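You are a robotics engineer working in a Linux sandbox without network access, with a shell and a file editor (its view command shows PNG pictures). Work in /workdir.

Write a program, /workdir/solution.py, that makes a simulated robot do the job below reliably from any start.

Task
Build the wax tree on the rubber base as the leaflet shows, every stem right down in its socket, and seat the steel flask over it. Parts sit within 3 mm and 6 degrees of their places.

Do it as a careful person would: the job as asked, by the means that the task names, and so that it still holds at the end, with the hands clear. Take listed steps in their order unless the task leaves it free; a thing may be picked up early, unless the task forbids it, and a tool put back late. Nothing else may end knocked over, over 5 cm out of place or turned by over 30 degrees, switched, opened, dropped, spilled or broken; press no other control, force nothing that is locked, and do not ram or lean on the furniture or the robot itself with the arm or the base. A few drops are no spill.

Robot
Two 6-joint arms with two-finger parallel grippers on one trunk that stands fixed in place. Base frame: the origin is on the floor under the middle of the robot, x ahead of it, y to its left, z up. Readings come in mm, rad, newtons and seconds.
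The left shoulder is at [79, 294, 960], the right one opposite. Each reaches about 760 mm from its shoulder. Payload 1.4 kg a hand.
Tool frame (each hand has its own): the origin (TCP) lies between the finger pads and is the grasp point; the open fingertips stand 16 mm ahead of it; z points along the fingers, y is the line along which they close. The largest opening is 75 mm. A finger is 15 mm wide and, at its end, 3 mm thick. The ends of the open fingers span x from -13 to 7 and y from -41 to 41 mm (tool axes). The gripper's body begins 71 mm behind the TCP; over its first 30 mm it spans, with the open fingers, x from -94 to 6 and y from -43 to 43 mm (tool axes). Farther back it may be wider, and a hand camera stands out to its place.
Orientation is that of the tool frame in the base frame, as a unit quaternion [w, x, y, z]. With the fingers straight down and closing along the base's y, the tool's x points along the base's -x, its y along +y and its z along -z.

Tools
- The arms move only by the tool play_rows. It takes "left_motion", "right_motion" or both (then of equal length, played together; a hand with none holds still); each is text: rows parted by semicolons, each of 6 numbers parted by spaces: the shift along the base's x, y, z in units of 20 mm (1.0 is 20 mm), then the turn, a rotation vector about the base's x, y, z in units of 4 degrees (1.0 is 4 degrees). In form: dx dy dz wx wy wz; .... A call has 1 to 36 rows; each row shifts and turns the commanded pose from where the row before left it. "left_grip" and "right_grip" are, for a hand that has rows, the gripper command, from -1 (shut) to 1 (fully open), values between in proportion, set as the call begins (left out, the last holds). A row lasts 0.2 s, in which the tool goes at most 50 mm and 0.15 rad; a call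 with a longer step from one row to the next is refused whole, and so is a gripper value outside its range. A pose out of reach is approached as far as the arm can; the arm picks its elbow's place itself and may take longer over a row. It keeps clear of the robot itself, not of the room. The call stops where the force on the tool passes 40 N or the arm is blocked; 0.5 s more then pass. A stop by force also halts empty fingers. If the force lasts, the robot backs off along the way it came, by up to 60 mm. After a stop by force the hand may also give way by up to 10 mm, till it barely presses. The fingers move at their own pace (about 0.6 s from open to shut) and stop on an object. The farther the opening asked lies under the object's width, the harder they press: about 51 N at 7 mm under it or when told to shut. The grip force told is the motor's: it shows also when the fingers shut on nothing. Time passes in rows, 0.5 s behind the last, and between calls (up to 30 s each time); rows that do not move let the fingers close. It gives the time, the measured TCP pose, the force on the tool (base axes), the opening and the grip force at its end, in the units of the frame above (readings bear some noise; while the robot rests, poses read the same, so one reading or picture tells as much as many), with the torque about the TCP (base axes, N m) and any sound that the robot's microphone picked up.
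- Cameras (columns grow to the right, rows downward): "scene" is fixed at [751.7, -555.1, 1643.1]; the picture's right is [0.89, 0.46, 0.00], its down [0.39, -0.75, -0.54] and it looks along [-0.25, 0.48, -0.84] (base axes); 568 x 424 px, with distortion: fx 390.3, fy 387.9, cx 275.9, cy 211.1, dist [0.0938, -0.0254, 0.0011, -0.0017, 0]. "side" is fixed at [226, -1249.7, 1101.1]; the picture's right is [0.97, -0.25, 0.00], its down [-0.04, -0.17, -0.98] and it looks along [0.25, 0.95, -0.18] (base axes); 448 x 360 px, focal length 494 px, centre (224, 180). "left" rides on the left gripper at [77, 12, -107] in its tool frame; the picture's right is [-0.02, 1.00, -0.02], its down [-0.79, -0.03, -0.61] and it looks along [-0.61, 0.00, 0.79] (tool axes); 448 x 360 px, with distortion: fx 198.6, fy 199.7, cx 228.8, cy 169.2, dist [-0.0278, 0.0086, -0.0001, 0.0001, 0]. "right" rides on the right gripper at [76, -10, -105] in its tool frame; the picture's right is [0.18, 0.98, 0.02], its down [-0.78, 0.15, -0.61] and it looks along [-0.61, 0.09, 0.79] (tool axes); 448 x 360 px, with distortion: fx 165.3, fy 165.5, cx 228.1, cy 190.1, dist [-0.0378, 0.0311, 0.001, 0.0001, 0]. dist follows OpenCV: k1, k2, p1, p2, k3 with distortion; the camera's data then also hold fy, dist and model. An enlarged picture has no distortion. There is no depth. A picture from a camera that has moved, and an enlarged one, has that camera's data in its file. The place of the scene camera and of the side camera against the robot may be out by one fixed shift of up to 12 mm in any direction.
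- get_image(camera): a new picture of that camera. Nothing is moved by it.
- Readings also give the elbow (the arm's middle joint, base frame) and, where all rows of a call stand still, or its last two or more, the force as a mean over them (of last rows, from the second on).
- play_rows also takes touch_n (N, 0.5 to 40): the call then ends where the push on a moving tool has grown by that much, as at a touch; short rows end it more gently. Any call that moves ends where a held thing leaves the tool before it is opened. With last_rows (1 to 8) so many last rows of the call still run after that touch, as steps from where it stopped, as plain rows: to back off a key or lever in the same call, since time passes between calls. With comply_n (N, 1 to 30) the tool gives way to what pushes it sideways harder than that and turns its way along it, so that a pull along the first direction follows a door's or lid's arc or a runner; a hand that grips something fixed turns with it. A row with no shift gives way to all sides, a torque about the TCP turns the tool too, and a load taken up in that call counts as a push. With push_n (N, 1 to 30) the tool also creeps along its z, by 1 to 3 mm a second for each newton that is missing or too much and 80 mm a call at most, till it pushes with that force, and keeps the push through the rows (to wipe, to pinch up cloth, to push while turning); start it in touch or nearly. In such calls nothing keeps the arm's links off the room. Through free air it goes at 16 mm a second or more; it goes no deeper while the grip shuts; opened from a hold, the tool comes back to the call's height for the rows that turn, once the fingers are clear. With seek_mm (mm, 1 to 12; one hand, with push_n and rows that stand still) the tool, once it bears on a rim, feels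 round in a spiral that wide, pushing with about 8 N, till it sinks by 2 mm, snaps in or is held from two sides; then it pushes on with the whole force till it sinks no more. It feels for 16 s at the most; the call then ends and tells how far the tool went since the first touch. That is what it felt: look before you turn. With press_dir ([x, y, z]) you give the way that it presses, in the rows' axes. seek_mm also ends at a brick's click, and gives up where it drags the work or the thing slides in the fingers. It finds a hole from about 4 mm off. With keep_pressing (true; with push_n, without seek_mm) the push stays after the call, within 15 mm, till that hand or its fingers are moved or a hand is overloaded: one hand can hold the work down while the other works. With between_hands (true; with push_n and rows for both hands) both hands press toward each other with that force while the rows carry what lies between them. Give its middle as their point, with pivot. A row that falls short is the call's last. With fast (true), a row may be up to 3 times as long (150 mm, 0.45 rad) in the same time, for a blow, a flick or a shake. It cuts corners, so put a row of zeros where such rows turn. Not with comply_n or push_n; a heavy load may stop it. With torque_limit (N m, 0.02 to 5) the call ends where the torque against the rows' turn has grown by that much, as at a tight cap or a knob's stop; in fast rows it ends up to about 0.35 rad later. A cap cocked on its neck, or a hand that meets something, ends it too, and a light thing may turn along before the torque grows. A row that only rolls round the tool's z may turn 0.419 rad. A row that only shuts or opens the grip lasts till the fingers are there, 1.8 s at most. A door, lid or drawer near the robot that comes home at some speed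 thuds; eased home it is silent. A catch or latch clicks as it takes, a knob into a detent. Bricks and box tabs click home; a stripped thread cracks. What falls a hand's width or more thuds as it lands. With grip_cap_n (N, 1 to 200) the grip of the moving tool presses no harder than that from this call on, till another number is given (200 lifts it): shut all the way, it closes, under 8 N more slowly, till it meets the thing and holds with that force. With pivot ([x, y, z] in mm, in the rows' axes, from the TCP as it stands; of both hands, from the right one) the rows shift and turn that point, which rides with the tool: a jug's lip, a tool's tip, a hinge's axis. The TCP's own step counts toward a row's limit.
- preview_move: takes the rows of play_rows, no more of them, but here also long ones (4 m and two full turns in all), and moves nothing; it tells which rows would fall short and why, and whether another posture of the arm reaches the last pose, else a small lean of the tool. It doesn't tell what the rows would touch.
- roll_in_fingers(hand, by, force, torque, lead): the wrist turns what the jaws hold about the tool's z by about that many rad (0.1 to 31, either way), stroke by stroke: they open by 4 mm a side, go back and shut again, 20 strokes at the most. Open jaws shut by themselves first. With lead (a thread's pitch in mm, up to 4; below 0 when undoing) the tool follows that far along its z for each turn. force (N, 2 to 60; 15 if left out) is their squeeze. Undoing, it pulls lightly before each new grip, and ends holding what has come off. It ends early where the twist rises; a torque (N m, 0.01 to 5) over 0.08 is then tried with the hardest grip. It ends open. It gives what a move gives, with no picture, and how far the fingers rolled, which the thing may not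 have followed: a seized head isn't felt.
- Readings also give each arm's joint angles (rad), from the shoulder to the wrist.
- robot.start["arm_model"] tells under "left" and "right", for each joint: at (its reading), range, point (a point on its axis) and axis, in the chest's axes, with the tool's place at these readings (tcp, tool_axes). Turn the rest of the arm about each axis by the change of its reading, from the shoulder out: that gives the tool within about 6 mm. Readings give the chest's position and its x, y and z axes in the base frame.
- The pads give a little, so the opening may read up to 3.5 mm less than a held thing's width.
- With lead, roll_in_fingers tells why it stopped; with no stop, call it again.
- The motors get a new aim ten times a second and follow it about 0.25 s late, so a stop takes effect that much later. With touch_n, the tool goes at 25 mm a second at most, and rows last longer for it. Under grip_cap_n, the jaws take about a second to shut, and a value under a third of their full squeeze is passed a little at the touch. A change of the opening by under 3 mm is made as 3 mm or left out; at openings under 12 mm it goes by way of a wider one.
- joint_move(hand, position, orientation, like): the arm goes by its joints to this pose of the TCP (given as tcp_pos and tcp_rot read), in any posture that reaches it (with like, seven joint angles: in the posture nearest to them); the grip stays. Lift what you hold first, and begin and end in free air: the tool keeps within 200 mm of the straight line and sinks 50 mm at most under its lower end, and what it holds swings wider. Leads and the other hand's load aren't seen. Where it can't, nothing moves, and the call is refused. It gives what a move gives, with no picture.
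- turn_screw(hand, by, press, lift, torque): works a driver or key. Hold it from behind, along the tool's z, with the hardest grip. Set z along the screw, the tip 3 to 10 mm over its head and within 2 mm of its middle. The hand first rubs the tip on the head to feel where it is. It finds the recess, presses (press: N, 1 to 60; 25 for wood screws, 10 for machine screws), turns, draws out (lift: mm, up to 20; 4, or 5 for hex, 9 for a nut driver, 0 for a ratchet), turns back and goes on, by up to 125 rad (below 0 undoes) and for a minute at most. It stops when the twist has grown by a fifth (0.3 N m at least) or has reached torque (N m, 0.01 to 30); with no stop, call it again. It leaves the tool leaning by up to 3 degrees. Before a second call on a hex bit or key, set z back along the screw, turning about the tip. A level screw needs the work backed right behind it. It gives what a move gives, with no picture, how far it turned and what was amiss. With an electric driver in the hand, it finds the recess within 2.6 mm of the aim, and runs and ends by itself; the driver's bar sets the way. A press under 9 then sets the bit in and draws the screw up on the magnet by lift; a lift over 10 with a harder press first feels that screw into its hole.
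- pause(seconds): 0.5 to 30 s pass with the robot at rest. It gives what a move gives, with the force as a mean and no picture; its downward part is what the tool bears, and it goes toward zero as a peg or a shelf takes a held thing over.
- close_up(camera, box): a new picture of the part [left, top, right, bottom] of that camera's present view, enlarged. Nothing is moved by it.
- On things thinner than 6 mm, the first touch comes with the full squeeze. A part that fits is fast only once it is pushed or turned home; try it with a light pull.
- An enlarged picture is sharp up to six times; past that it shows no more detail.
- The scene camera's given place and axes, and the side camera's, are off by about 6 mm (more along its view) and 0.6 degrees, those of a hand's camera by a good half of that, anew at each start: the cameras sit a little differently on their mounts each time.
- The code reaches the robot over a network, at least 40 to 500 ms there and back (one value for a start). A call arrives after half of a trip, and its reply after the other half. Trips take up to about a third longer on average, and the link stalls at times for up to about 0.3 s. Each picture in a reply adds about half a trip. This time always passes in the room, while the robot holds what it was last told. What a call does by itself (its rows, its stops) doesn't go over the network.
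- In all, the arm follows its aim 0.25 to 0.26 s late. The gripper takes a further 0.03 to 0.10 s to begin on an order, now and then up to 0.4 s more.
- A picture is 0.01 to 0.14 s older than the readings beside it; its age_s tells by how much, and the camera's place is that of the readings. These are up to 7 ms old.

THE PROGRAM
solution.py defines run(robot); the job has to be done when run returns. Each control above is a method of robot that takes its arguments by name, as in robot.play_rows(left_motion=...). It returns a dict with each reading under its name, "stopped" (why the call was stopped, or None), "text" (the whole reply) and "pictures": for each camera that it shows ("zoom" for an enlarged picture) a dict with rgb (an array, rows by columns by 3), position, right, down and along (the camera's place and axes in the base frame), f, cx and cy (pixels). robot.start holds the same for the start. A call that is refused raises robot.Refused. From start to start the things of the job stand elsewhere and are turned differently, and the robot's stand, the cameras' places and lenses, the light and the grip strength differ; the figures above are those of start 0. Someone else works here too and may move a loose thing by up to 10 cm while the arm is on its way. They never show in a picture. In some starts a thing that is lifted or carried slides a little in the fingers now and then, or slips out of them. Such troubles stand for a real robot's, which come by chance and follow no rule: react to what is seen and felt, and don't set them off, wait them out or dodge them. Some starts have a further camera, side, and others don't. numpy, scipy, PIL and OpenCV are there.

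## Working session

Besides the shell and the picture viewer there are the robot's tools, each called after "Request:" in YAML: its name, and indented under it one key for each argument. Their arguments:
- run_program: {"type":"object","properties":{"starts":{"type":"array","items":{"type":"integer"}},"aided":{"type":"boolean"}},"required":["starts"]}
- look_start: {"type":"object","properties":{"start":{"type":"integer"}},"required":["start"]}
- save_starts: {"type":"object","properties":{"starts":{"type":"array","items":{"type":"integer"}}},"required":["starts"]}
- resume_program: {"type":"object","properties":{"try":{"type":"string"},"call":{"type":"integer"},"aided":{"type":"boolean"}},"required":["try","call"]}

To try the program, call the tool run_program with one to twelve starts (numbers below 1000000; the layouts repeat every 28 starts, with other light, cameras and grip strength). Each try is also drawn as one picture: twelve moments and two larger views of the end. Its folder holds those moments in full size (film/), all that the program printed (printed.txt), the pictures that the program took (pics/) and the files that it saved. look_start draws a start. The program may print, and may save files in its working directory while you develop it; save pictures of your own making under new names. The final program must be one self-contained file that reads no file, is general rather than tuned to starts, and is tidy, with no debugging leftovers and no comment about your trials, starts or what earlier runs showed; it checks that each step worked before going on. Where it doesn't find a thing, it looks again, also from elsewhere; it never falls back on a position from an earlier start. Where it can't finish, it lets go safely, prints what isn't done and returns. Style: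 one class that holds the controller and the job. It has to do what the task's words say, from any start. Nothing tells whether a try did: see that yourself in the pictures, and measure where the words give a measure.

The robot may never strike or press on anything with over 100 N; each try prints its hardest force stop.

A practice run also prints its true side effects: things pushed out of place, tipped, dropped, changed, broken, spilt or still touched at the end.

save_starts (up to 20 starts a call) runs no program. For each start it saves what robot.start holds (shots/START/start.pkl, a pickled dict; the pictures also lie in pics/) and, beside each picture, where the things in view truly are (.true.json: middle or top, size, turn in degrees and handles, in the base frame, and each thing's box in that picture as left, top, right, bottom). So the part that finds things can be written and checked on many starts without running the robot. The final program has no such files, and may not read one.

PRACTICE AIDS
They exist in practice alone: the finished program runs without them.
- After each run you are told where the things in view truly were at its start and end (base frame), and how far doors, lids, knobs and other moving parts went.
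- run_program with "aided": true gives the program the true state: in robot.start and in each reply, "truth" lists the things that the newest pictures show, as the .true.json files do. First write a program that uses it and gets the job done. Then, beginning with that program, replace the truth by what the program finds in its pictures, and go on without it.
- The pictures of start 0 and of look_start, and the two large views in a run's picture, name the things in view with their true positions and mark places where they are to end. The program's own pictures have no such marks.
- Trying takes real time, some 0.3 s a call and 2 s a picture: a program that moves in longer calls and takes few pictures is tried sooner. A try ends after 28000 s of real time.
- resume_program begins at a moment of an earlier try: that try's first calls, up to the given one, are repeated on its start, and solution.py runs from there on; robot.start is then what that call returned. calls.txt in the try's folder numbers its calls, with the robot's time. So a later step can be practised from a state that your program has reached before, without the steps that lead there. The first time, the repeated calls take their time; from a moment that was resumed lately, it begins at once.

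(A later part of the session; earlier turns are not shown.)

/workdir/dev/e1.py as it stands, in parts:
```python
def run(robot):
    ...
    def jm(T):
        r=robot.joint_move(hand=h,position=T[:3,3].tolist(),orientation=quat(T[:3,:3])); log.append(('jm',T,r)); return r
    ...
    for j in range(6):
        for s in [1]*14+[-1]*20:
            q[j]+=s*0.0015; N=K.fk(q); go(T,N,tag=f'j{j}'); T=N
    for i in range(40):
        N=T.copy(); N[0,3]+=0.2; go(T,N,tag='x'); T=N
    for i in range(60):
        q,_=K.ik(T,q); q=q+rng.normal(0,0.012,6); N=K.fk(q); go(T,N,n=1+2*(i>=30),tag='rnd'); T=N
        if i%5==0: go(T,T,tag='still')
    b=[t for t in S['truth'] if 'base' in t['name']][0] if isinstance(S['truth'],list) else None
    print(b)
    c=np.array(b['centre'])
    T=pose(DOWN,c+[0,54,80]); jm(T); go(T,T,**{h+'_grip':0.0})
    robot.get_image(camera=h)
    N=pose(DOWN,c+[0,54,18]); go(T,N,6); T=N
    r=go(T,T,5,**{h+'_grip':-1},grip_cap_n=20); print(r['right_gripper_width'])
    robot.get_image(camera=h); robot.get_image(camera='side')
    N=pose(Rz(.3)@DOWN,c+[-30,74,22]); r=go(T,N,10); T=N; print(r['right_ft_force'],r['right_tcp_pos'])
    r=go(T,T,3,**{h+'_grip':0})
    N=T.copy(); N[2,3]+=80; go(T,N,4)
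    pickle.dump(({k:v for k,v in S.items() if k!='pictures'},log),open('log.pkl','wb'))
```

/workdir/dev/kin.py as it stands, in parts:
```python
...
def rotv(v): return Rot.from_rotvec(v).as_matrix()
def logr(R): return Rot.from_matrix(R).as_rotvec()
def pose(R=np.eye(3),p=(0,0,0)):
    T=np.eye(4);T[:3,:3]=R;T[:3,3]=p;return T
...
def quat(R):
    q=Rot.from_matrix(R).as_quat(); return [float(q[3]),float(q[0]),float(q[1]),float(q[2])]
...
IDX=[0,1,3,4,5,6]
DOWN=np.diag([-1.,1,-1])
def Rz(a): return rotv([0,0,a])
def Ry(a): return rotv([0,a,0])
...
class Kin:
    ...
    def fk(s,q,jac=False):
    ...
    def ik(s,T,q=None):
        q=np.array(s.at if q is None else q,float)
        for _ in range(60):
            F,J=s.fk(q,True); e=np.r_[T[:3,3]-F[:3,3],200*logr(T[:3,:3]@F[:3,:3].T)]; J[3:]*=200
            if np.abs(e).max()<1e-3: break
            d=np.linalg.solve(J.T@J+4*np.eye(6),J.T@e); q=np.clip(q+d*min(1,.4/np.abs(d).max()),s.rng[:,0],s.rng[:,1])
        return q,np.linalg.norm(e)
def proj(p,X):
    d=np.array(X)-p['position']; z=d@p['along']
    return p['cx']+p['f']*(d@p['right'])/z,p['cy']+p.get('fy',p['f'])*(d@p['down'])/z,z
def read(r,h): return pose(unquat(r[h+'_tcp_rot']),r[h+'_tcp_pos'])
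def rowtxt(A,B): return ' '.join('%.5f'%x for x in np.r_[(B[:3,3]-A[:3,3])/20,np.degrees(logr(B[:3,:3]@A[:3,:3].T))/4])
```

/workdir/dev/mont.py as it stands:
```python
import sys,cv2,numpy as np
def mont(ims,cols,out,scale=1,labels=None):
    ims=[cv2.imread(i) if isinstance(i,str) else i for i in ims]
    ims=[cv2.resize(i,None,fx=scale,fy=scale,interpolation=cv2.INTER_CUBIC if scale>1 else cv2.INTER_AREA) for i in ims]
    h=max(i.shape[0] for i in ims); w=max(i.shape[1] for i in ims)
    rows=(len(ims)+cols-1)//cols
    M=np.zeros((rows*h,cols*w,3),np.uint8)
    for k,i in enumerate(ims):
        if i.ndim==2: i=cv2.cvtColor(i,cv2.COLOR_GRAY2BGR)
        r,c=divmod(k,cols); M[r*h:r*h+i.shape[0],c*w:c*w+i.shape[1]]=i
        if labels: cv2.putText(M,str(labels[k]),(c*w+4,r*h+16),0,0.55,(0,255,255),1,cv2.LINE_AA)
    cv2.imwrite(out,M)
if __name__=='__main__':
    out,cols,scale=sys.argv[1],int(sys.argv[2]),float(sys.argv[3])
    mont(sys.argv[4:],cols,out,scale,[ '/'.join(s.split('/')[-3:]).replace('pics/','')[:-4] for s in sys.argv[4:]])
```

Request:
run_program:
  starts: [9]
  aided: true

```text
start 9: the program crashed; ended at 332 s after 318 calls; force stops 0; side effects: none; picture: runs/006_start9/film.png
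truly, at the start (base frame, mm): rubber sprue base middle [409.0, 69.0, 755.0], turned -163.0 degrees; square wax sprue middle [593.0, -131.0, 812.0], turned 135.0 degrees; wax sprue hub middle [310.0, 172.0, 761.0], turned 128.0 degrees; signet ring pattern middle [613.0, 28.0, 747.0], turned -115.0 degrees; signet ring pattern middle [324.0, -104.0, 747.0], turned 20.0 degrees; signet ring pattern middle [403.0, 380.0, 747.0], turned 60.0 degrees; signet ring pattern middle [609.0, 102.0, 747.0], turned -91.0 degrees; wax sprue hub middle [528.0, -37.0, 761.0], turned 103.0 degrees; wide band pattern middle [479.0, 218.0, 769.0], turned -10.0 degrees; wide band pattern middle [485.0, 262.0, 769.0], turned -130.0 degrees; wide band pattern middle [428.0, 225.0, 769.0], turned -84.0 degrees; wide band pattern middle [422.0, 181.0, 769.0], turned -11.0 degrees; wax sprue hub middle [359.0, -176.0, 761.0], turned 102.0 degrees; solitaire pattern middle [433.0, 268.0, 769.0], turned 109.0 degrees; solitaire pattern middle [490.0, 306.0, 769.0], turned 53.0 degrees; solitaire pattern middle [438.0, 312.0, 769.0], turned -34.0 degrees
truly, at the end (base frame, mm): rubber sprue base middle [409.0, 69.0, 755.0], turned -163.0 degrees; square wax sprue middle [593.0, -131.0, 812.0], turned 135.0 degrees; wax sprue hub middle [310.0, 172.0, 761.0], turned 128.0 degrees; signet ring pattern middle [613.0, 28.0, 747.0], turned -115.0 degrees; signet ring pattern middle [324.0, -104.0, 747.0], turned 20.0 degrees; signet ring pattern middle [403.0, 380.0, 747.0], turned 60.0 degrees; signet ring pattern middle [609.0, 102.0, 747.0], turned -91.0 degrees; wax sprue hub middle [528.0, -37.0, 761.0], turned 103.0 degrees; wide band pattern middle [479.0, 218.0, 769.0], turned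 -10.0 degrees; wide band pattern middle [485.0, 262.0, 769.0], turned -130.0 degrees; wide band pattern middle [428.0, 225.0, 769.0], turned -84.0 degrees; wide band pattern middle [422.0, 181.0, 769.0], turned -11.0 degrees; wax sprue hub middle [359.0, -176.0, 761.0], turned 102.0 degrees; solitaire pattern middle [433.0, 268.0, 769.0], turned 109.0 degrees; solitaire pattern middle [490.0, 306.0, 769.0], turned 53.0 degrees; solitaire pattern middle [438.0, 312.0, 769.0], turned -34.0 degrees
{'name': 'rubber sprue base', 'centre': [409.0, 69.0, 755.0], 'size': [112.0, 112.0, 22.0], 'yaw': -163.0, 'tilt': 0, 'foot_top_z': [744.0, 766.0]}
Traceback (most recent call last):
  File "solution.py", line 64, in run
    T=pose(DOWN,c+[0,54,80]); jm(T); go(T,T,**{h+'_grip':0.0})
                              ~~^^^
  File "solution.py", line 46, in jm
    r=robot.joint_move(hand=h,position=T[:3,3].tolist(),orientation=quat(T[:3,:3])); log.append(('jm',T,r)); return r
Refused: it found no way there; nothing moved
```

```bash
cd /workdir; python3 - <<'E'
s=open('dev/e1.py').read()
s=s.replace("    b=[t for","    pickle.dump(({k:v for k,v in S.items() if k!='pictures'},log),open('log.pkl','wb'))\n    jm(pose(DOWN,[300,-300,950])); h='left'\n    b=[t for").replace("r['right_","r['left_")
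open('dev/e1.py','w').write(s)
E
cat dev/kin.py dev/e1.py > solution.py
```

```text
(no output)
```

Request:
run_program:
  starts: [9]
  aided: true

```text
start 9: the program ran to its end; ended at 348 s after 328 calls; force stops 0; side effects: none; picture: runs/007_start9/film.png
truly, at the start (base frame, mm): rubber sprue base middle [409.0, 69.0, 755.0], turned -163.0 degrees; square wax sprue middle [593.0, -131.0, 812.0], turned 135.0 degrees; wax sprue hub middle [310.0, 172.0, 761.0], turned 128.0 degrees; signet ring pattern middle [613.0, 28.0, 747.0], turned -115.0 degrees; signet ring pattern middle [324.0, -104.0, 747.0], turned 20.0 degrees; signet ring pattern middle [403.0, 380.0, 747.0], turned 60.0 degrees; signet ring pattern middle [609.0, 102.0, 747.0], turned -91.0 degrees; wax sprue hub middle [528.0, -37.0, 761.0], turned 103.0 degrees; wide band pattern middle [479.0, 218.0, 769.0], turned -10.0 degrees; wide band pattern middle [485.0, 262.0, 769.0], turned -130.0 degrees; wide band pattern middle [428.0, 225.0, 769.0], turned -84.0 degrees; wide band pattern middle [422.0, 181.0, 769.0], turned -11.0 degrees; wax sprue hub middle [359.0, -176.0, 761.0], turned 102.0 degrees; solitaire pattern middle [433.0, 268.0, 769.0], turned 109.0 degrees; solitaire pattern middle [490.0, 306.0, 769.0], turned 53.0 degrees; solitaire pattern middle [438.0, 312.0, 769.0], turned -34.0 degrees
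truly, at the end (base frame, mm): rubber sprue base middle [408.0, 68.0, 755.0], turned -162.0 degrees; square wax sprue middle [593.0, -131.0, 812.0], turned 135.0 degrees; wax sprue hub middle [310.0, 172.0, 761.0], turned 128.0 degrees; signet ring pattern middle [613.0, 28.0, 747.0], turned -115.0 degrees; signet ring pattern middle [324.0, -104.0, 747.0], turned 20.0 degrees; signet ring pattern middle [403.0, 380.0, 747.0], turned 60.0 degrees; signet ring pattern middle [609.0, 102.0, 747.0], turned -91.0 degrees; wax sprue hub middle [528.0, -37.0, 761.0], turned 103.0 degrees; wide band pattern middle [479.0, 221.0, 769.0], turned -10.0 degrees; wide band pattern middle [485.0, 264.0, 769.0], turned -130.0 degrees; wide band pattern middle [427.0, 227.0, 769.0], turned -85.0 degrees; wide band pattern middle [422.0, 183.0, 769.0], turned -12.0 degrees; wax sprue hub middle [359.0, -176.0, 761.0], turned 102.0 degrees; solitaire pattern middle [433.0, 271.0, 769.0], turned 109.0 degrees; solitaire pattern middle [491.0, 307.0, 769.0], turned 53.0 degrees; solitaire pattern middle [439.0, 314.0, 769.0], turned -35.0 degrees
{'name': 'rubber sprue base', 'centre': [409.0, 69.0, 755.0], 'size': [112.0, 112.0, 22.0], 'yaw': -163.0, 'tilt': 0, 'foot_top_z': [744.0, 766.0]}
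0.0
[3.2, -1.4, -1.2] [376.5, 141.8, 773.5]
```

```bash
cd /workdir; python3 dev/mont.py v/a.png 3 1.2 $(ls runs/007_start9/pics/*.png | tail -3); cat > dev/a1.py <<'E'
import sys; sys.path.insert(0,'dev')
from kin import *
np.set_printoptions(precision=1,suppress=True,linewidth=200)
S,log=pickle.load(open('runs/007_start9/log.pkl','rb'))
K=Kin(S,'right'); q=None
import cv2
rows=[]
for tag,T,r in log[:317]:
    q,_=K.ik(T,q); M=read(r,'right'); qm,_=K.ik(M,q); qr=np.array(r['right_joint angles'])[IDX]
    F,J=K.fk(qm,True); J[:3]/=1000
    tau=J.T@np.r_[r['right_ft_force'],r['right_wrist_torque']]
    rows.append((tag,q.copy(),qm,qr,tau,T[:3,3],M[:3,3]))
Q=np.array([r[1] for r in rows]);QM=np.array([r[2] for r in rows]);QR=np.array([r[3] for r in rows]);TA=np.array([r[4] for r in rows])
print('qm-qr',(QM-QR).mean(0)*1e3,(QM-QR).std(0)*1e3)
im=np.full((6*170,1300,3),255,np.uint8)
for j in range(6):
    cv2.line(im,(0,j*170+85),(1300,j*170+85),(200,200,200))
    for D,col in(((Q-Q[0])[:245],(255,0,0)),((QM-Q[0])[:245],(0,0,255)),(Q-QM,(0,150,0))):
        for i,v in enumerate(D[:,j]): cv2.circle(im,(4*i+5,int(j*170+85-v*3500)),1,col,-1)
    e=(Q-QM)[:,j]; print(j,np.polyfit(e,TA[:,j],1), np.sort(e[245:])[[2,10,20,-20,-10,-3]]*1e3)
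cv2.imwrite('v/b.png',im)
print(np.array([r[6]-rows[204][6] for r in rows[205:245]]).T)
E
python3 dev/a1.py
```

```text
qm-qr [-0.2  0.5 -0.3 -0.4 -0.2 -0.3] [0.8 0.9 1.1 1.4 1.3 0.9]
0 [-23.6   0. ] [-7.3 -5.6 -2.9  2.2  3.9  8.3]
1 [-11.    0.1] [-17.5  -5.4  -0.5   9.4  11.2  13.8]
2 [-46.   0.] [-14.5 -11.1  -8.3   6.2   9.3  13.3]
3 [3.7 0.1] [-16.8 -11.5  -7.3   2.6   4.9  10. ]
4 [-0.3 -0. ] [-15.4 -10.6  -9.5  -1.5   2.7   6.2]
5 [-2.5  0. ] [-8.3 -6.7 -3.9  4.3  6.9  8. ]
[[ 0.   0.   0.   0.1  0.1  0.1  0.2  0.2  0.2  0.2  0.1  0.3  0.9  0.9  0.9  0.9  1.1  2.2  2.2  2.2  2.5  3.   3.   3.   4.8  4.7  4.8  4.8  4.9  4.9  5.   5.   5.5  5.6  5.6  5.7  5.7  6.8  6.9
   6.9]
 [ 0.   0.   0.  -0.3 -0.1 -0.1 -0.3 -0.3 -0.3 -0.3 -0.2  0.1  0.2  0.2  0.1  0.1  0.2  0.6  0.6  0.6 -0.4  0.1  0.1  0.1  0.6  0.7  0.4  0.4  0.1  0.2  0.4  0.4  0.2 -0.1 -0.1  0.   0.  -0.9 -0.9
  -0.9]
 [ 0.   0.   0.   0.   0.   0.   0.   0.   0.   0.   0.   0.2  1.3  1.3  1.2  1.2  1.4  2.8  2.7  2.7  2.5  3.2  3.2  3.2  4.7  4.8  4.8  4.8  4.7  4.9  4.9  5.   5.2  5.2  5.2  4.6  4.7  5.4  5.4
   5.4]]
```

View /workdir/v/a.png

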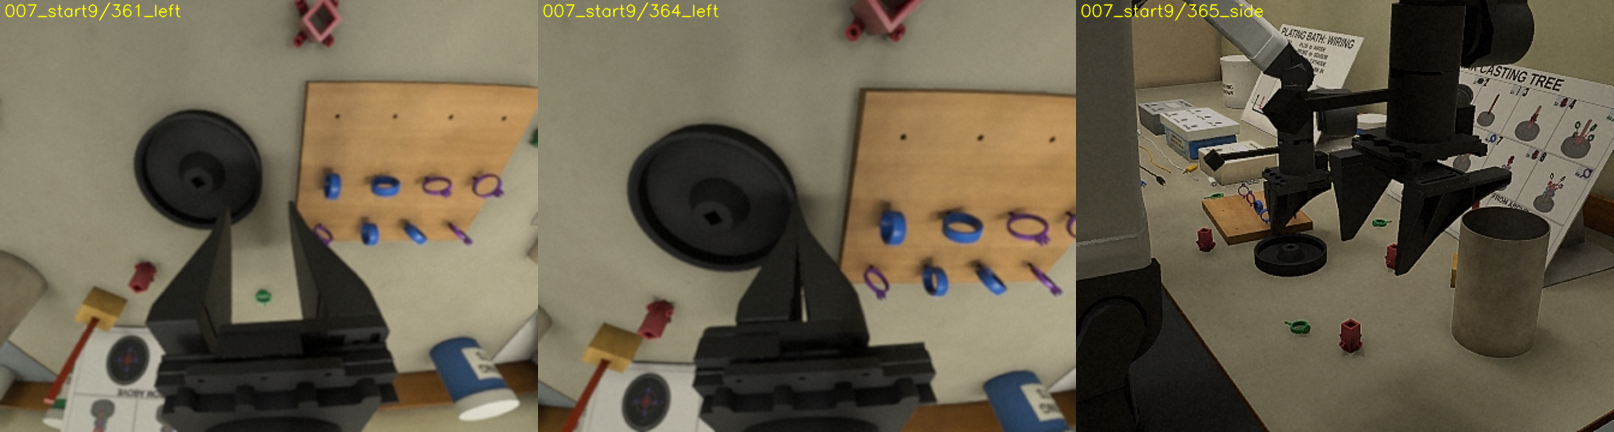

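View /workdir/v/b.png

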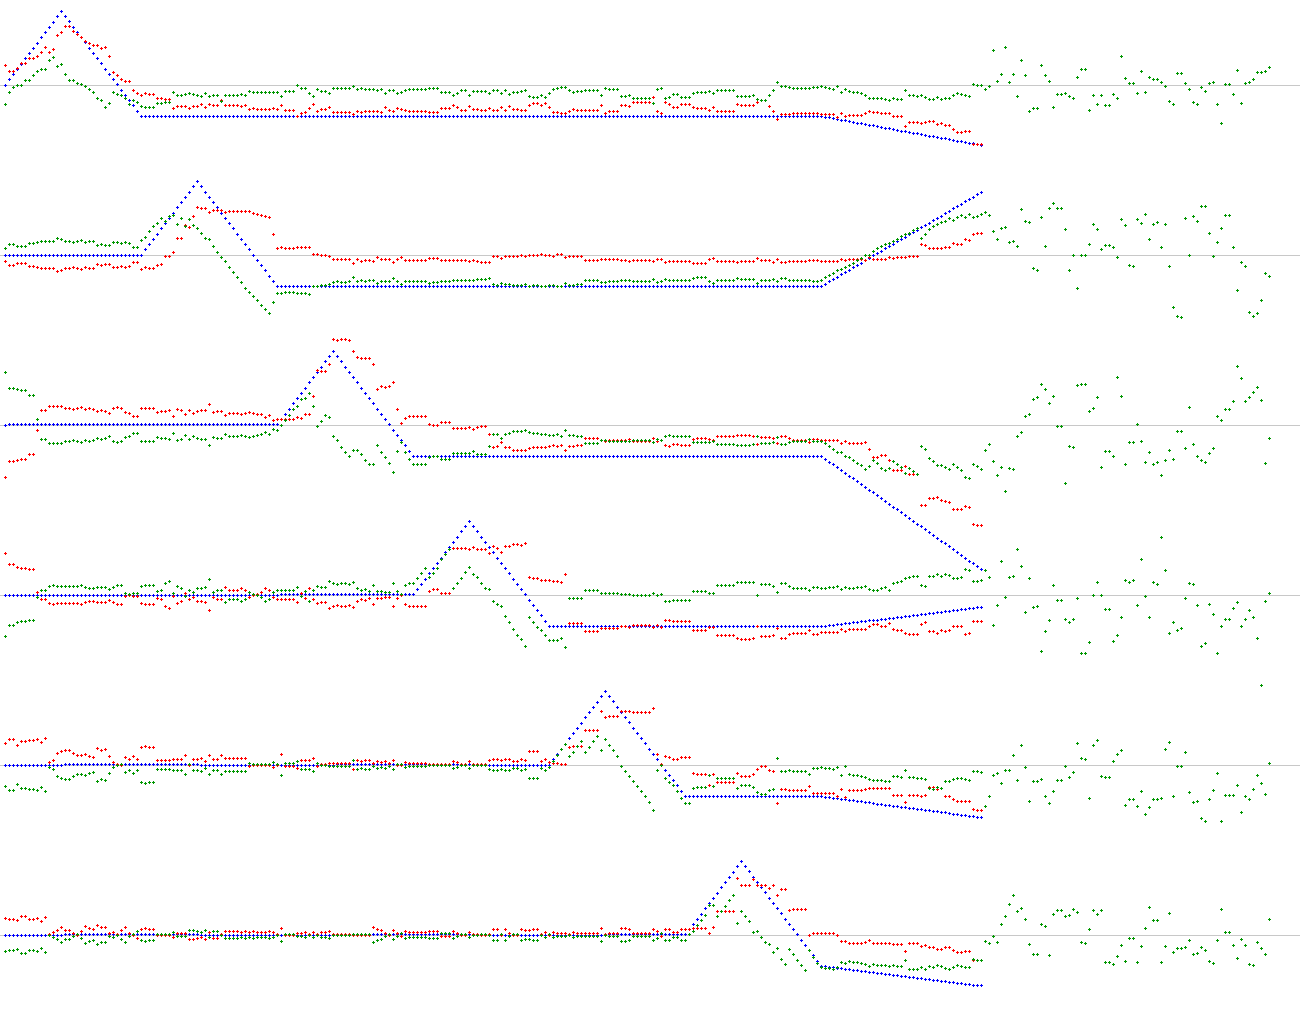

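```bash
cd /workdir; cat > dev/e2.py <<'E'
def run(robot):
    S=robot.start; h='right'; K=Kin(S,h); log=[]
    T=pose(Rz(.4)@Ry(-.8)@DOWN,[420,-110,850]); robot.joint_move(hand=h,position=T[:3,3].tolist(),orientation=quat(T[:3,:3]))
    cur=[T]; q0,_=K.ik(T); X=T[:3,3]
    def zoom(cam):
        u,v,z=proj(S['pictures'][cam],X)
        return robot.close_up(camera=cam,box=[int(u-37),int(v-30),int(u+37),int(v+30)])['pictures']['zoom']
    def path(tag,qs,pic=True,**k):
        rows=[]
        for q in qs:
            N=K.fk(q); rows.append(rowtxt(cur[0],N)); cur[0]=N
        r=robot.play_rows(right_motion=';'.join(rows),**k)
        log.append((tag,cur[0],r,[zoom('scene'),zoom('side')] if pic else None))
    rng=np.random.default_rng(0)
    try:
        path('grip',[q0],right_grip=-1)
        for i in range(3): path('still',[q0]*10)
        for i in range(10): path('tiny',[q0+rng.normal(0,1e-4,6)])
        for i in range(6): path('tiny10',[q0+rng.normal(0,1e-4,6) for k in range(10)])
        s=np.array([1,1,-1,1,1,1.])
        for sg in(1,-1):
          for i in range(6): path(f'fast{sg}',[q0-sg*s*.04]*3+[q0])
          for i in range(6): path(f'slow{sg}',[q0-sg*s*.04]*3+[q0-sg*s*.04*k/10 for k in range(9,-1,-1)])
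        for i in range(8): path('deg1',[q0+rng.normal(0,.02,6)]*2+[q0+s*.03*(1-k/20)*(-1)**k for k in range(21)])
        for i in range(8): path('deg2',[q0+rng.normal(0,.02,6)]*2+[q0+s*.012*(1-k/20)*(-1)**k for k in range(21)])
        for i in range(8): path('deg3',[q0+rng.normal(0,.02,6)]*2+[q0+s*.006*(1-k/20)*(-1)**k for k in range(21)])
        e=np.array([0,0,0,0,0,1.])
        for i in range(8): path('j6',[q0+rng.normal(0,.02,6)]*2+[q0+e*.03*(1-k/20)*(-1)**k for k in range(21)])
    finally:
        pickle.dump(({k:v for k,v in S.items() if k!='pictures'},log),open('log.pkl','wb'))
E
cat dev/kin.py dev/e2.py > solution.py
```

```text
(no output)
```

Request:
run_program:
  starts: [9]
  aided: true

```text
start 9: the program ran to its end; ended at 336 s after 229 calls; force stops 0; side effects: none; picture: runs/008_start9/film.png
truly, at the start (base frame, mm): rubber sprue base middle [409.0, 69.0, 755.0], turned -163.0 degrees; square wax sprue middle [593.0, -131.0, 812.0], turned 135.0 degrees; wax sprue hub middle [310.0, 172.0, 761.0], turned 128.0 degrees; signet ring pattern middle [613.0, 28.0, 747.0], turned -115.0 degrees; signet ring pattern middle [324.0, -104.0, 747.0], turned 20.0 degrees; signet ring pattern middle [403.0, 380.0, 747.0], turned 60.0 degrees; signet ring pattern middle [609.0, 102.0, 747.0], turned -91.0 degrees; wax sprue hub middle [528.0, -37.0, 761.0], turned 103.0 degrees; wide band pattern middle [479.0, 218.0, 769.0], turned -10.0 degrees; wide band pattern middle [485.0, 262.0, 769.0], turned -130.0 degrees; wide band pattern middle [428.0, 225.0, 769.0], turned -84.0 degrees; wide band pattern middle [422.0, 181.0, 769.0], turned -11.0 degrees; wax sprue hub middle [359.0, -176.0, 761.0], turned 102.0 degrees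; solitaire pattern middle [433.0, 268.0, 769.0], turned 109.0 degrees; solitaire pattern middle [490.0, 306.0, 769.0], turned 53.0 degrees; solitaire pattern middle [438.0, 312.0, 769.0], turned -34.0 degrees
truly, at the end (base frame, mm): rubber sprue base middle [409.0, 69.0, 755.0], turned -163.0 degrees; square wax sprue middle [593.0, -131.0, 812.0], turned 135.0 degrees; wax sprue hub middle [310.0, 172.0, 761.0], turned 128.0 degrees; signet ring pattern middle [613.0, 28.0, 747.0], turned -115.0 degrees; signet ring pattern middle [324.0, -104.0, 747.0], turned 20.0 degrees; signet ring pattern middle [403.0, 380.0, 747.0], turned 60.0 degrees; signet ring pattern middle [609.0, 102.0, 747.0], turned -91.0 degrees; wax sprue hub middle [528.0, -37.0, 761.0], turned 103.0 degrees; wide band pattern middle [479.0, 218.0, 769.0], turned -10.0 degrees; wide band pattern middle [485.0, 262.0, 769.0], turned -130.0 degrees; wide band pattern middle [428.0, 225.0, 769.0], turned -84.0 degrees; wide band pattern middle [422.0, 181.0, 769.0], turned -11.0 degrees; wax sprue hub middle [359.0, -176.0, 761.0], turned 102.0 degrees; solitaire pattern middle [433.0, 268.0, 769.0], turned 109.0 degrees; solitaire pattern middle [490.0, 306.0, 769.0], turned 53.0 degrees; solitaire pattern middle [438.0, 312.0, 769.0], turned -34.0 degrees
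```

```bash
cd /workdir; cat > dev/a2.py <<'E'
import sys; sys.path.insert(0,'dev')
from kin import *
from mont import mont
import cv2
S,log=pickle.load(open('runs/008_start9/log.pkl','rb'))
ims=[]
for p in log[0][3]:
    im=p['rgb'][...,::-1].copy(); T=read(log[0][2],'right')
    for x in ([0,0,0],[6,0,16],[-9,0,16]):
        u,v,_=proj(p,T[:3,:3]@x+T[:3,3]); cv2.circle(im,(int(u),int(v)),3,(0,0,255),-1)
    ims.append(im)
mont(ims,2,'v/a.png')
E
python3 dev/a2.py
```

```text
(no output)
```

View /workdir/v/a.png

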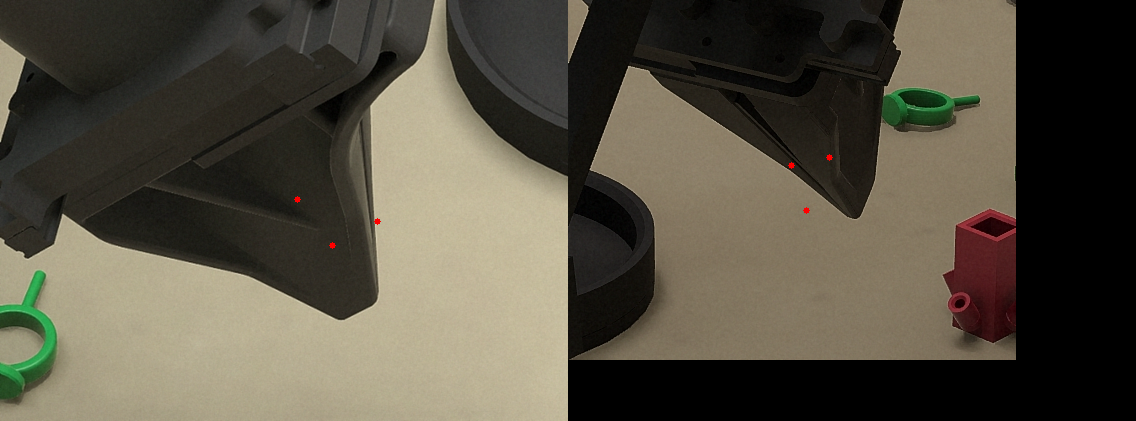

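```bash
cd /workdir; cat >> dev/a2.py <<'E'
np.set_printoptions(precision=1,suppress=True,linewidth=200,floatmode='fixed',sign=' ')
def g(p): return cv2.GaussianBlur(np.clip(p['rgb'][...,1].astype(np.float32)/np.percentile(p['rgb'][...,1],80),.45,.85),(0,0),1)
def track(p0,p,c):
    a=g(p0)[c[1]-30:c[1]+30,c[0]-30:c[0]+30]; r=cv2.matchTemplate(g(p),a,cv2.TM_CCOEFF_NORMED); y,x=np.unravel_index(r.argmax(),r.shape)
    f=lambda a,b,c:(a-c)/(2*(a-2*b+c))
    return np.array([x+f(*r[y,x-1:x+2])-c[0]+30,y+f(*r[y-1:y+2,x])-c[1]+30])
K=Kin(S,'right');T0=log[0][1];q0,_=K.ik(T0)
for tag,T,r,ps in log:
    A=[];b=[]
    for p0,p,c in zip(log[0][3],ps,[(358,305),(287,205)]):
        z=proj(p0,T0[:3,3])[2]; d=track(p0,p,c)*z/p0['f']; A+=[p0['right'],p0['down']]; b+=list(d)
    x=np.linalg.lstsq(np.array(A),b,rcond=None)[0]+read(log[0][2],'right')[:3,3]-T0[:3,3]
    M=read(r,'right'); print(f'{tag:7}',M[:3,3]-T0[:3,3],x-(M[:3,3]-T0[:3,3]),((K.ik(M,q0)[0]-q0)*1e3).round().astype(int))
E
python3 dev/a2.py
```

```text
Traceback (most recent call last):
  File "/workdir/dev/a2.py", line 23, in <module>
    z=proj(p0,T0[:3,3])[2]; d=track(p0,p,c)*z/p0['f']; A+=[p0['right'],p0['down']]; b+=list(d)
                              ~~~~~^^^^^^^^
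  File "/workdir/dev/a2.py", line 16, in track
    a=g(p0)[c[1]-30:c[1]+30,c[0]-30:c[0]+30]; r=cv2.matchTemplate(g(p),a,cv2.TM_CCOEFF_NORMED); y,x=np.unravel_index(r.argmax(),r.shape)
                                                ~~~~~~~~~~~~~~~~~^^^^^^^^^^^^^^^^^^^^^^^^^^^^^
cv2.error: OpenCV(4.12.0) /io/opencv/modules/imgproc/src/templmatch.cpp:1168: error: (-215:Assertion failed) (depth == CV_8U || depth == CV_32F) && type == _templ.type() && _img.dims() <= 2 in function 'matchTemplate'
```

```bash
cd /workdir; sed -i 's/,(0,0),1)$/,(0,0),1).astype(np.float32)/' dev/a2.py; python3 dev/a2.py
```

```text
grip    [ 0.7  2.2  4.1] [ 0.0 -0.0  0.0] [ 2 -9 -4  3 -3  2]
still   [ 0.7  2.2  4.1] [ 0.0 -0.0  0.0] [ 2 -9 -4  3 -3  2]
still   [ 0.7  2.2  4.1] [-0.0 -0.0  0.0] [ 2 -9 -4  3 -3  2]
still   [ 0.7  2.2  4.1] [-0.0 -0.0  0.0] [ 2 -9 -4  3 -3  2]
tiny    [ 0.7  2.2  4.1] [ 0.0 -0.0  0.0] [ 2 -9 -4  3 -3  2]
tiny    [ 0.8  1.9  3.7] [ 0.0 -0.1  0.1] [ 1 -8 -3  2 -4  2]
tiny    [ 0.8  1.9  3.7] [ 0.0 -0.1  0.1] [ 1 -8 -3  2 -4  2]
tiny    [ 0.4  1.1  3.1] [ 0.1 -0.1  0.0] [ 0 -8 -1  3 -5  3]
tiny    [ 0.4  1.1  3.1] [ 0.1 -0.1  0.0] [ 1 -8 -2  4 -2  3]
tiny    [ 0.4  1.1  3.1] [ 0.1 -0.1  0.0] [ 1 -8 -2  4 -2  3]
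tiny    [ 0.4  1.1  3.1] [ 0.1 -0.1  0.0] [ 1 -8 -2  4 -2  3]
tiny    [ 0.4  1.1  3.1] [ 0.1 -0.1  0.0] [ 1 -8 -2  4 -2  3]
tiny    [ 0.4  1.1  3.1] [ 0.1 -0.1  0.0] [ 1 -8 -2  4 -2  3]
tiny    [ 0.4  1.1  3.1] [ 0.1 -0.1  0.0] [ 1 -8 -2  4 -2  3]
tiny10  [ 0.4  1.1  2.9] [ 0.1 -0.1  0.1] [ 1 -7 -2  3 -2  3]
tiny10  [ 0.3  1.2  3.0] [ 0.2 -0.2 -0.0] [ 1 -7 -2  3 -2  3]
tiny10  [ 0.2  1.0  1.5] [-0.1 -0.2  0.1] [ 0 -3 -2  3 -4  3]
tiny10  [ 0.2  1.0  1.6] [-0.1 -0.2 -0.0] [ 0 -3 -2  3 -4  3]
tiny10  [ 0.2  1.0  1.6] [-0.1 -0.2 -0.0] [ 0 -3 -2  3 -4  3]
tiny10  [ 0.2  1.1  1.5] [-0.1 -0.2  0.1] [ 0 -3 -2  3 -4  3]
fast1   [-0.5 -1.7  1.1] [ 0.7 -2.2 -0.1] [ -4  -9  12 -10  -2  -4]
fast1   [-2.6 -1.8  0.9] [ 1.0 -1.9 -0.1] [ -2 -14  18  -9  -2   1]
fast1   [-0.9 -1.5  1.8] [ 1.2 -2.4 -0.1] [  0 -12  12  -9   4  -5]
fast1   [-0.1 -2.4  0.9] [ 0.9 -2.5 -0.2] [ -5  -8  11 -10  -2  -7]
fast1   [-2.1 -1.7  2.2] [ 0.9 -2.2 -0.0] [  0 -17  17  -9   3  -2]
fast1   [-1.1 -3.2  2.7] [ 1.0 -2.4 -0.1] [ -6 -17  11   1  -3  -6]
slow1   [ 0.4 -3.1  0.2] [ 0.9 -2.2  0.0] [-10  -7  16 -20 -10 -12]
slow1   [-0.3 -2.2  0.6] [ 1.0 -2.2  0.0] [ -6  -9  18 -22  -5  -7]
slow1   [-0.5 -2.1 -0.6] [ 0.9 -2.0  0.0] [ -7  -6  20 -28  -9 -11]
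slow1   [-0.9 -1.8 -1.0] [ 0.9 -2.0  0.2] [ -4  -5  20 -25  -6  -8]
slow1   [-1.2 -2.9 -0.0] [ 1.1 -2.1  0.1] [ -9 -10  18 -16 -14 -15]
slow1   [-1.2 -2.9 -1.2] [ 0.7 -2.5  0.8] [ -8  -7  24 -28 -12 -13]
fast-1  [-3.7 -0.8 -6.3] [-0.3  0.1 -0.3] [ 3 10 11 -8  0  0]
fast-1  [-3.3 -1.9 -7.1] [-0.3  0.0 -0.2] [-1 12 12 -9 -2 -1]
fast-1  [-1.4  0.1 -7.8] [-0.4  0.3  0.0] [ 2 22  1 -9  0  1]
fast-1  [-1.0 -0.8 -8.8] [-0.3  0.1  0.1] [ -3  25   4 -15  -6  -3]
fast-1  [ 0.0 -0.3 -7.9] [-0.4  0.1 -0.0] [ -3  25   0 -14  -7  -1]
fast-1  [-2.3 -0.6 -7.6] [-0.1 -0.0 -0.0] [  0  18   6 -10  -4  -1]
slow-1  [-0.4  0.8 -5.3] [-0.5 -0.0 -0.0] [ 4 18 -2 -7  4 -1]
slow-1  [-1.0 -0.5 -3.2] [-0.4  0.2 -0.5] [ 0  9 -4  8 -1  0]
slow-1  [-0.7  0.6 -4.3] [-0.1  0.1  0.1] [ 2 15 -8  8  3  8]
slow-1  [ 0.7  0.3 -3.7] [-0.4 -0.2 -0.3] [ -1  16 -11   7  -1   1]
slow-1  [-0.7  1.1 -4.5] [-0.2 -0.3 -0.3] [ 4 16 -9  8  3  2]
slow-1  [-1.3  1.2 -2.2] [-0.2 -0.1 -0.3] [ 5  8 -8 13  3  5]
deg1    [-0.6 -0.6 -1.5] [ 0.0 -0.6 -0.0] [-3  2  3 -3 -7 -2]
deg1    [-0.9 -1.3 -2.0] [ 0.4 -1.6 -0.2] [-3  3 -1  7 -4 -1]
deg1    [ 0.1 -1.1 -1.8] [ 0.2 -1.1 -0.1] [-5  5 -1  1 -7 -3]
deg1    [ 0.4 -0.8 -1.3] [ 0.2 -0.6 -0.4] [-3  4  1 -3 -2 -2]
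deg1    [-0.8 -1.0 -1.6] [ 0.2 -0.8 -0.3] [-1  3 -1  7  0  0]
deg1    [ 0.6  0.0 -0.4] [ 0.0 -0.5 -0.1] [-1  4 -6  6  1  4]
deg1    [-0.1 -0.1 -0.3] [ 0.3 -1.2 -0.1] [ 0  1 -3  5  0  0]
deg1    [ 0.1 -0.1 -0.8] [ 0.1 -0.2 -0.2] [ 0  3  0 -1  1  2]
deg2    [ 1.7  0.8  0.6] [-0.1 -0.2  0.0] [-1  4 -7  2 -3 -3]
deg2    [-0.1  1.4 -2.7] [ 0.2 -0.9 -0.1] [ 2 11 -6  2 -2  2]
deg2    [ 0.2 -0.2 -2.9] [-0.0  0.1 -0.2] [-2 11 -6  5 -5 -4]
deg2    [-2.5 -1.8 -5.0] [ 0.6 -1.5 -0.2] [-2  8  5  2 -1  3]
deg2    [-1.0 -1.2 -2.5] [-0.3 -0.0  0.0] [-5  4  3 -1 -8  0]
deg2    [-0.9 -1.5 -3.6] [ 0.5 -1.6 -0.1] [-5  8  2  0 -6  1]
deg2    [-0.3 -0.3 -2.5] [-0.0 -0.2 -0.0] [-1  7 -1  0 -3 -3]
deg2    [ 1.9  0.4 -0.3] [ 0.9 -2.0 -0.4] [-1  7 -6 -1  0 -2]
deg3    [ 0.3  0.5 -3.0] [-0.1 -0.0  0.1] [ 1 11 -1 -6  0 -1]
deg3    [ 0.5 -1.7 -3.6] [ 0.6 -1.9 -0.1] [-4 12 -3  0  1  1]
deg3    [-1.2 -1.0 -6.3] [ 0.2 -0.8  0.1] [-3 17 -1  0 -6 -1]
deg3    [ 3.0  1.5 -0.9] [-0.3  0.2 -0.0] [ -3  14 -15   3  -9  -8]
deg3    [ 0.0 -1.9 -4.3] [ 0.1 -0.8 -0.2] [ -4  13  -4   4  -3 -10]
deg3    [ 1.1 -1.4 -3.4] [ 0.2 -1.1 -0.1] [-4 14 -9  7  1 -4]
deg3    [ 3.2 -0.5 -1.5] [-0.1 -0.6 -0.0] [ -5  14 -16   9  -2  -7]
deg3    [ 2.9  1.2 -0.9] [-0.2  0.1 -0.1] [ -1  13 -14   2  -2  -4]
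j6      [ 1.9 -1.7 -2.8] [ 0.2 -0.8 -0.1] [-5 13 -9  5  0 -6]
j6      [ 2.0 -1.3 -2.7] [-0.1 -0.1 -0.1] [ -7  13 -10   4  -6 -10]
j6      [ 3.9 -0.2 -0.9] [-0.2 -0.9 -0.1] [ -5  15 -20  11  -3 -10]
j6      [ 5.4 -0.3 -0.9] [-0.3 -0.5 -0.1] [ -9  17 -18   0  -6  -8]
j6      [ 8.0 -0.8  0.7] [ 0.6 -2.0 -0.3] [-13  19 -27   5  -7 -12]
j6      [ 7.6  0.6  1.0] [-0.2 -0.4 -0.3] [ -9  19 -28   6  -7 -11]
j6      [ 8.3 -0.6  2.4] [ 0.5 -1.6 -0.2] [-13  14 -26   4  -7 -11]
j6      [ 8.2 -0.8 -1.9] [ 0.2 -1.2 -0.3] [-14  28 -30   5 -10 -14]
```

```bash
cd /workdir; cat > dev/e3.py <<'E'
def run(robot):
    np.set_printoptions(precision=1,suppress=True,linewidth=200,floatmode='fixed',sign=' ')
    S=robot.start; h='right'; K=Kin(S,h); log=[]; out=open('out.txt','w')
    T=pose(Rz(.4)@Ry(-.8)@DOWN,[420,-110,870]); 
    cur=[T]; q0,_=K.ik(T); X=T[:3,3]
    def jm(): robot.joint_move(hand=h,position=T[:3,3].tolist(),orientation=quat(T[:3,:3])); cur[0]=T
    def path(tag,qs,pr=True,**k):
        rows=[]
        for q in qs:
            N=K.fk(q) if np.ndim(q)==1 else q; rows.append(rowtxt(cur[0],N)); cur[0]=N
        r=robot.play_rows(right_motion=';'.join(rows),**k); M=read(r,h)
        if pr: print(f'{tag:7}',r['clock'],M[:3,3]-cur[0][:3,3],((K.ik(M,q0)[0]-K.ik(cur[0],q0)[0])*1e3).round().astype(int),r['stopped'] or '',file=out)
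        return r
    rng=np.random.default_rng(0)
    s=np.array([1,1,-1,1,1,1.]);e=np.array([0,0,0,0,0,1.])
    def deg():
        for i in range(2): path('  deg',[q0+s*.03*(1-k/30)*(-1)**k for k in range(31)])
    jm(); deg()
    for i in range(16): path('slow',[q0-s*.04]*3+[q0-s*.04*k/10 for k in range(9,-1,-1)],i%5==0)
    deg(); jm()
    for i in range(16): path('rnd',[q0+rng.normal(0,.02,6)]*2+[q0],i%5==0)
    deg(); jm()
    for i in range(16): path('j6',[q0+e*.03*(1-k/20)*(-1)**k for k in range(21)],i%5==0)
    deg(); jm()
    for i in range(16): path('still',[q0],i%15==0)
    deg(); jm()
    for i in range(5):
        path('fine',[pose(T[:3,:3],cur[0][:3,3]+[.08*k,0,0]) for k in range(1,37)])
    jm()
    for i in range(12): path('  deg',[q0+s*.03*(1-k/30)*(-1)**k for k in range(31)])
    out.close()
E
cat dev/kin.py dev/e3.py > solution.py
```

```text
(no output)
```

Request:
run_program:
  starts: [9]
  aided: true

```text
start 9: the program ran to its end; ended at 374 s after 97 calls; force stops 0; side effects: none; picture: runs/009_start9/film.png
truly, at the start (base frame, mm): rubber sprue base middle [409.0, 69.0, 755.0], turned -163.0 degrees; square wax sprue middle [593.0, -131.0, 812.0], turned 135.0 degrees; wax sprue hub middle [310.0, 172.0, 761.0], turned 128.0 degrees; signet ring pattern middle [613.0, 28.0, 747.0], turned -115.0 degrees; signet ring pattern middle [324.0, -104.0, 747.0], turned 20.0 degrees; signet ring pattern middle [403.0, 380.0, 747.0], turned 60.0 degrees; signet ring pattern middle [609.0, 102.0, 747.0], turned -91.0 degrees; wax sprue hub middle [528.0, -37.0, 761.0], turned 103.0 degrees; wide band pattern middle [479.0, 218.0, 769.0], turned -10.0 degrees; wide band pattern middle [485.0, 262.0, 769.0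], turned -130.0 degrees; wide band pattern middle [428.0, 225.0, 769.0], turned -84.0 degrees; wide band pattern middle [422.0, 181.0, 769.0], turned -11.0 degrees; wax sprue hub middle [359.0, -176.0, 761.0], turned 102.0 degrees; solitaire pattern middle [433.0, 268.0, 769.0], turned 109.0 degrees; solitaire pattern middle [490.0, 306.0, 769.0], turned 53.0 degrees; solitaire pattern middle [438.0, 312.0, 769.0], turned -34.0 degrees
truly, at the end (base frame, mm): rubber sprue base middle [409.0, 69.0, 755.0], turned -163.0 degrees; square wax sprue middle [593.0, -131.0, 812.0], turned 135.0 degrees; wax sprue hub middle [310.0, 172.0, 761.0], turned 128.0 degrees; signet ring pattern middle [613.0, 28.0, 747.0], turned -115.0 degrees; signet ring pattern middle [324.0, -104.0, 747.0], turned 20.0 degrees; signet ring pattern middle [403.0, 380.0, 747.0], turned 60.0 degrees; signet ring pattern middle [609.0, 102.0, 747.0], turned -91.0 degrees; wax sprue hub middle [528.0, -37.0, 761.0], turned 103.0 degrees; wide band pattern middle [479.0, 218.0, 769.0], turned -10.0 degrees; wide band pattern middle [485.0, 262.0, 769.0], turned -130.0 degrees; wide band pattern middle [428.0, 225.0, 769.0], turned -84.0 degrees; wide band pattern middle [422.0, 181.0, 769.0], turned -11.0 degrees; wax sprue hub middle [359.0, -176.0, 761.0], turned 102.0 degrees; solitaire pattern middle [433.0, 268.0, 769.0], turned 109.0 degrees; solitaire pattern middle [490.0, 306.0, 769.0], turned 53.0 degrees; solitaire pattern middle [438.0, 312.0, 769.0], turned -34.0 degrees
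```

```bash
cd /workdir; cat $(ls -d runs/* | tail -1)/out.txt
```

```text
  deg   8.4 [-1.6 -0.7 -2.0] [-1  2  0  8 -2  2] 
  deg   15.4 [ 0.1  0.5  0.1] [-2  0  1 -3 -7 -3] 
slow    18.8 [ 0.1 -2.2  0.3] [ -8  -8  15 -19 -10 -10] 
slow    35.8 [-1.0 -4.1  1.5] [-12 -16  18 -11 -14 -14] 
slow    52.8 [-1.8 -5.5  3.8] [-16 -27  18   1 -20 -17] 
slow    69.8 [-3.5 -5.9  4.6] [-16 -35  24   2 -24 -20] 
  deg   76.8 [-4.5 -4.2  2.3] [-13 -28  23   1 -27 -17] 
  deg   83.8 [-4.5 -5.7  0.7] [-17 -24  24   2 -29 -20] 
rnd     86.2 [-4.5 -1.8 -1.9] [ 0 -9 15  1 -4 -2] 
rnd     93.2 [ 0.4 -2.5 -1.6] [-6  5 -6 12  1  4] 
rnd     100.3 [-2.6 -4.2 -0.9] [ -7 -10  13   4  -3  -3] 
rnd     107.3 [-0.2 -2.5 -4.3] [ -5   8   9 -13   1   4] 
  deg   114.3 [-1.1 -0.5 -2.0] [-1  3  1  3 -3  3] 
  deg   121.3 [ 0.2  0.4  0.0] [-2  0  1 -4 -6  0] 
j6      127.2 [ 0.2 -0.2 -0.3] [-1  1  2 -4 -2 -1] 
j6      152.2 [ 1.4 -0.9 -0.5] [-5  4 -3  0 -5 -3] 
j6      177.1 [ 3.1 -1.7 -0.5] [-10   8  -8   1 -10  -8] 
j6      202.5 [ 6.1 -1.7  0.5] [-15  14 -21   7 -12  -9] 
  deg   209.5 [ 7.4 -1.9 -1.8] [-19  25 -27   7 -18 -11] 
  deg   216.4 [ 7.4 -2.0 -0.6] [-17  19 -17  -6 -13  -8] 
still   218.4 [ 2.6 -0.5 -2.1] [-7 13 -7 -4 -8 -2] 
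still   233.4 [ 2.5 -0.5 -2.1] [-7 13 -6 -4 -8 -1] 
  deg   240.5 [-0.7 -1.3 -2.5] [-3  5  2  1 -3  1] 
  deg   247.5 [-0.9 -1.2 -1.6] [-3  0  5 -2 -3  1] 
fine    256.5 [-3.3 -1.7 -1.7] [ 0 -7 14 -3  2  5] 
fine    264.5 [-1.2 -0.4  0.1] [ 1 -5  8 -5  2  6] 
fine    272.5 [-0.2 -0.7 -0.8] [-2  0  5 -6  0  5] 
fine    280.5 [ 1.0 -0.5  0.4] [-3 -1  3 -9 -1  5] 
fine    288.5 [ 0.9 -0.4  0.1] [ -3   0   4 -10  -1   6] 
  deg   296.5 [-1.1 -0.1 -1.9] [ 0  3  2  1 -3  0] 
  deg   303.6 [-0.9 -0.9 -1.6] [-3  1  3  0 -5 -2] 
  deg   310.6 [-0.9 -0.1 -0.4] [-2 -3  7 -7 -7 -1] 
  deg   317.6 [-1.8  0.1 -0.8] [ 1 -3  7 -3 -2  2] 
  deg   324.6 [-0.3  0.1 -0.6] [ -1  -1   7 -11  -3   6] 
  deg   331.6 [-1.3  0.0 -1.2] [ 0 -2  9 -9 -4  3] 
  deg   338.6 [-1.6 -0.1 -2.4] [-1  2  8 -7 -4  6] 
  deg   345.6 [-0.3  0.6 -1.0] [ -1   0   9 -16  -4   5] 
  deg   352.6 [-1.1  0.9 -1.6] [ -1   1  10 -15  -9   6] 
  deg   359.6 [ 0.2  1.0 -0.8] [ -3   1   9 -19 -12   5] 
  deg   366.6 [-1.4  1.2 -2.2] [  0   2  11 -16  -7  10] 
  deg   373.6 [-1.4  0.9 -1.9] [ -2  -1  17 -25 -12   9] 
```

```bash
cd /workdir; cat >> dev/kin.py <<'E'
def qrow(A,B):
    d=np.round(B[:3,3]-A[:3,3],1); w=np.round(logr(B[:3,:3]@A[:3,:3].T),3)
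    return ' '.join('%.6f'%x for x in np.r_[d/20,np.degrees(w)/4]),pose(rotv(w)@A[:3,:3],A[:3,3]+d)
E
cat > dev/e3.py <<'E'
def run(robot):
    np.set_printoptions(precision=1,suppress=True,linewidth=200,floatmode='fixed',sign=' ')
    S=robot.start; h='right'; K=Kin(S,h); log=[]; out=open('out.txt','w')
    T=pose(Rz(.4)@Ry(-.8)@DOWN,[440,-110,920]); 
    cur=[T]; q0,_=K.ik(T); X=T[:3,3]
    def jm(): robot.joint_move(hand=h,position=T[:3,3].tolist(),orientation=quat(T[:3,:3])); cur[0]=T
    def path(qs,**k):
        rows=[]
        for q in qs:
            N=K.fk(q) if np.ndim(q)==1 else q; t,cur[0]=qrow(cur[0],N); rows.append(t)
        r=robot.play_rows(right_motion=';'.join(rows),**k); M=read(r,h)
        return np.r_[M[:3,3]-cur[0][:3,3],(K.ik(M,q0)[0]-K.ik(cur[0],q0)[0])*1e3]
    rng=np.random.default_rng(0)
    s=np.array([1,1,-1,1,1,1.]);e=np.array([0,0,0,0,0,1.]); u=np.array([1,1,1,1,-1,1.])
    def test(tag,f,n=8):
        E=np.array([f() for i in range(n)]); print(f'{tag:9}',E.mean(0),E.std(0),file=out,flush=True)
    jm()
    pre=lambda:[q0+rng.normal(0,.02,6)]*2
    for nm,d in(('s',s),('u',u)):
        test('deg30'+nm,lambda:path(pre()+[q0+d*.03*(1-k/30)*(-1)**k for k in range(31)]))
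        test('deg15x2'+nm,lambda:path(pre()+[q0+d*.025*(1-k//2/16)*(-1)**(k//2) for k in range(33)]))
        test('fast40'+nm,lambda:path(pre()+[q0-d*.06]*3+[q0]))
        test('2fast30'+nm,lambda:path(pre()+[q0-d*.09]*3+[q0-d*.06,q0-d*.03,q0]))
        test('mid'+nm,lambda:path(pre()+[q0-d*.06]*3+[q0-d*.01*k for k in range(5,-1,-1)]))
        test('slow'+nm,lambda:path(pre()+[q0-d*.05]*3+[q0-d*.003*k for k in range(15,-1,-1)]))
        test('-mid'+nm,lambda:path(pre()+[q0+d*.06]*3+[q0+d*.01*k for k in range(5,-1,-1)]))
    test('deg30',lambda:path(pre()+[q0+s*.03*(1-k/30)*(-1)**k for k in range(31)]))
    out.close()
E
cat dev/kin.py dev/e3.py > solution.py
```

```text
(no output)
```

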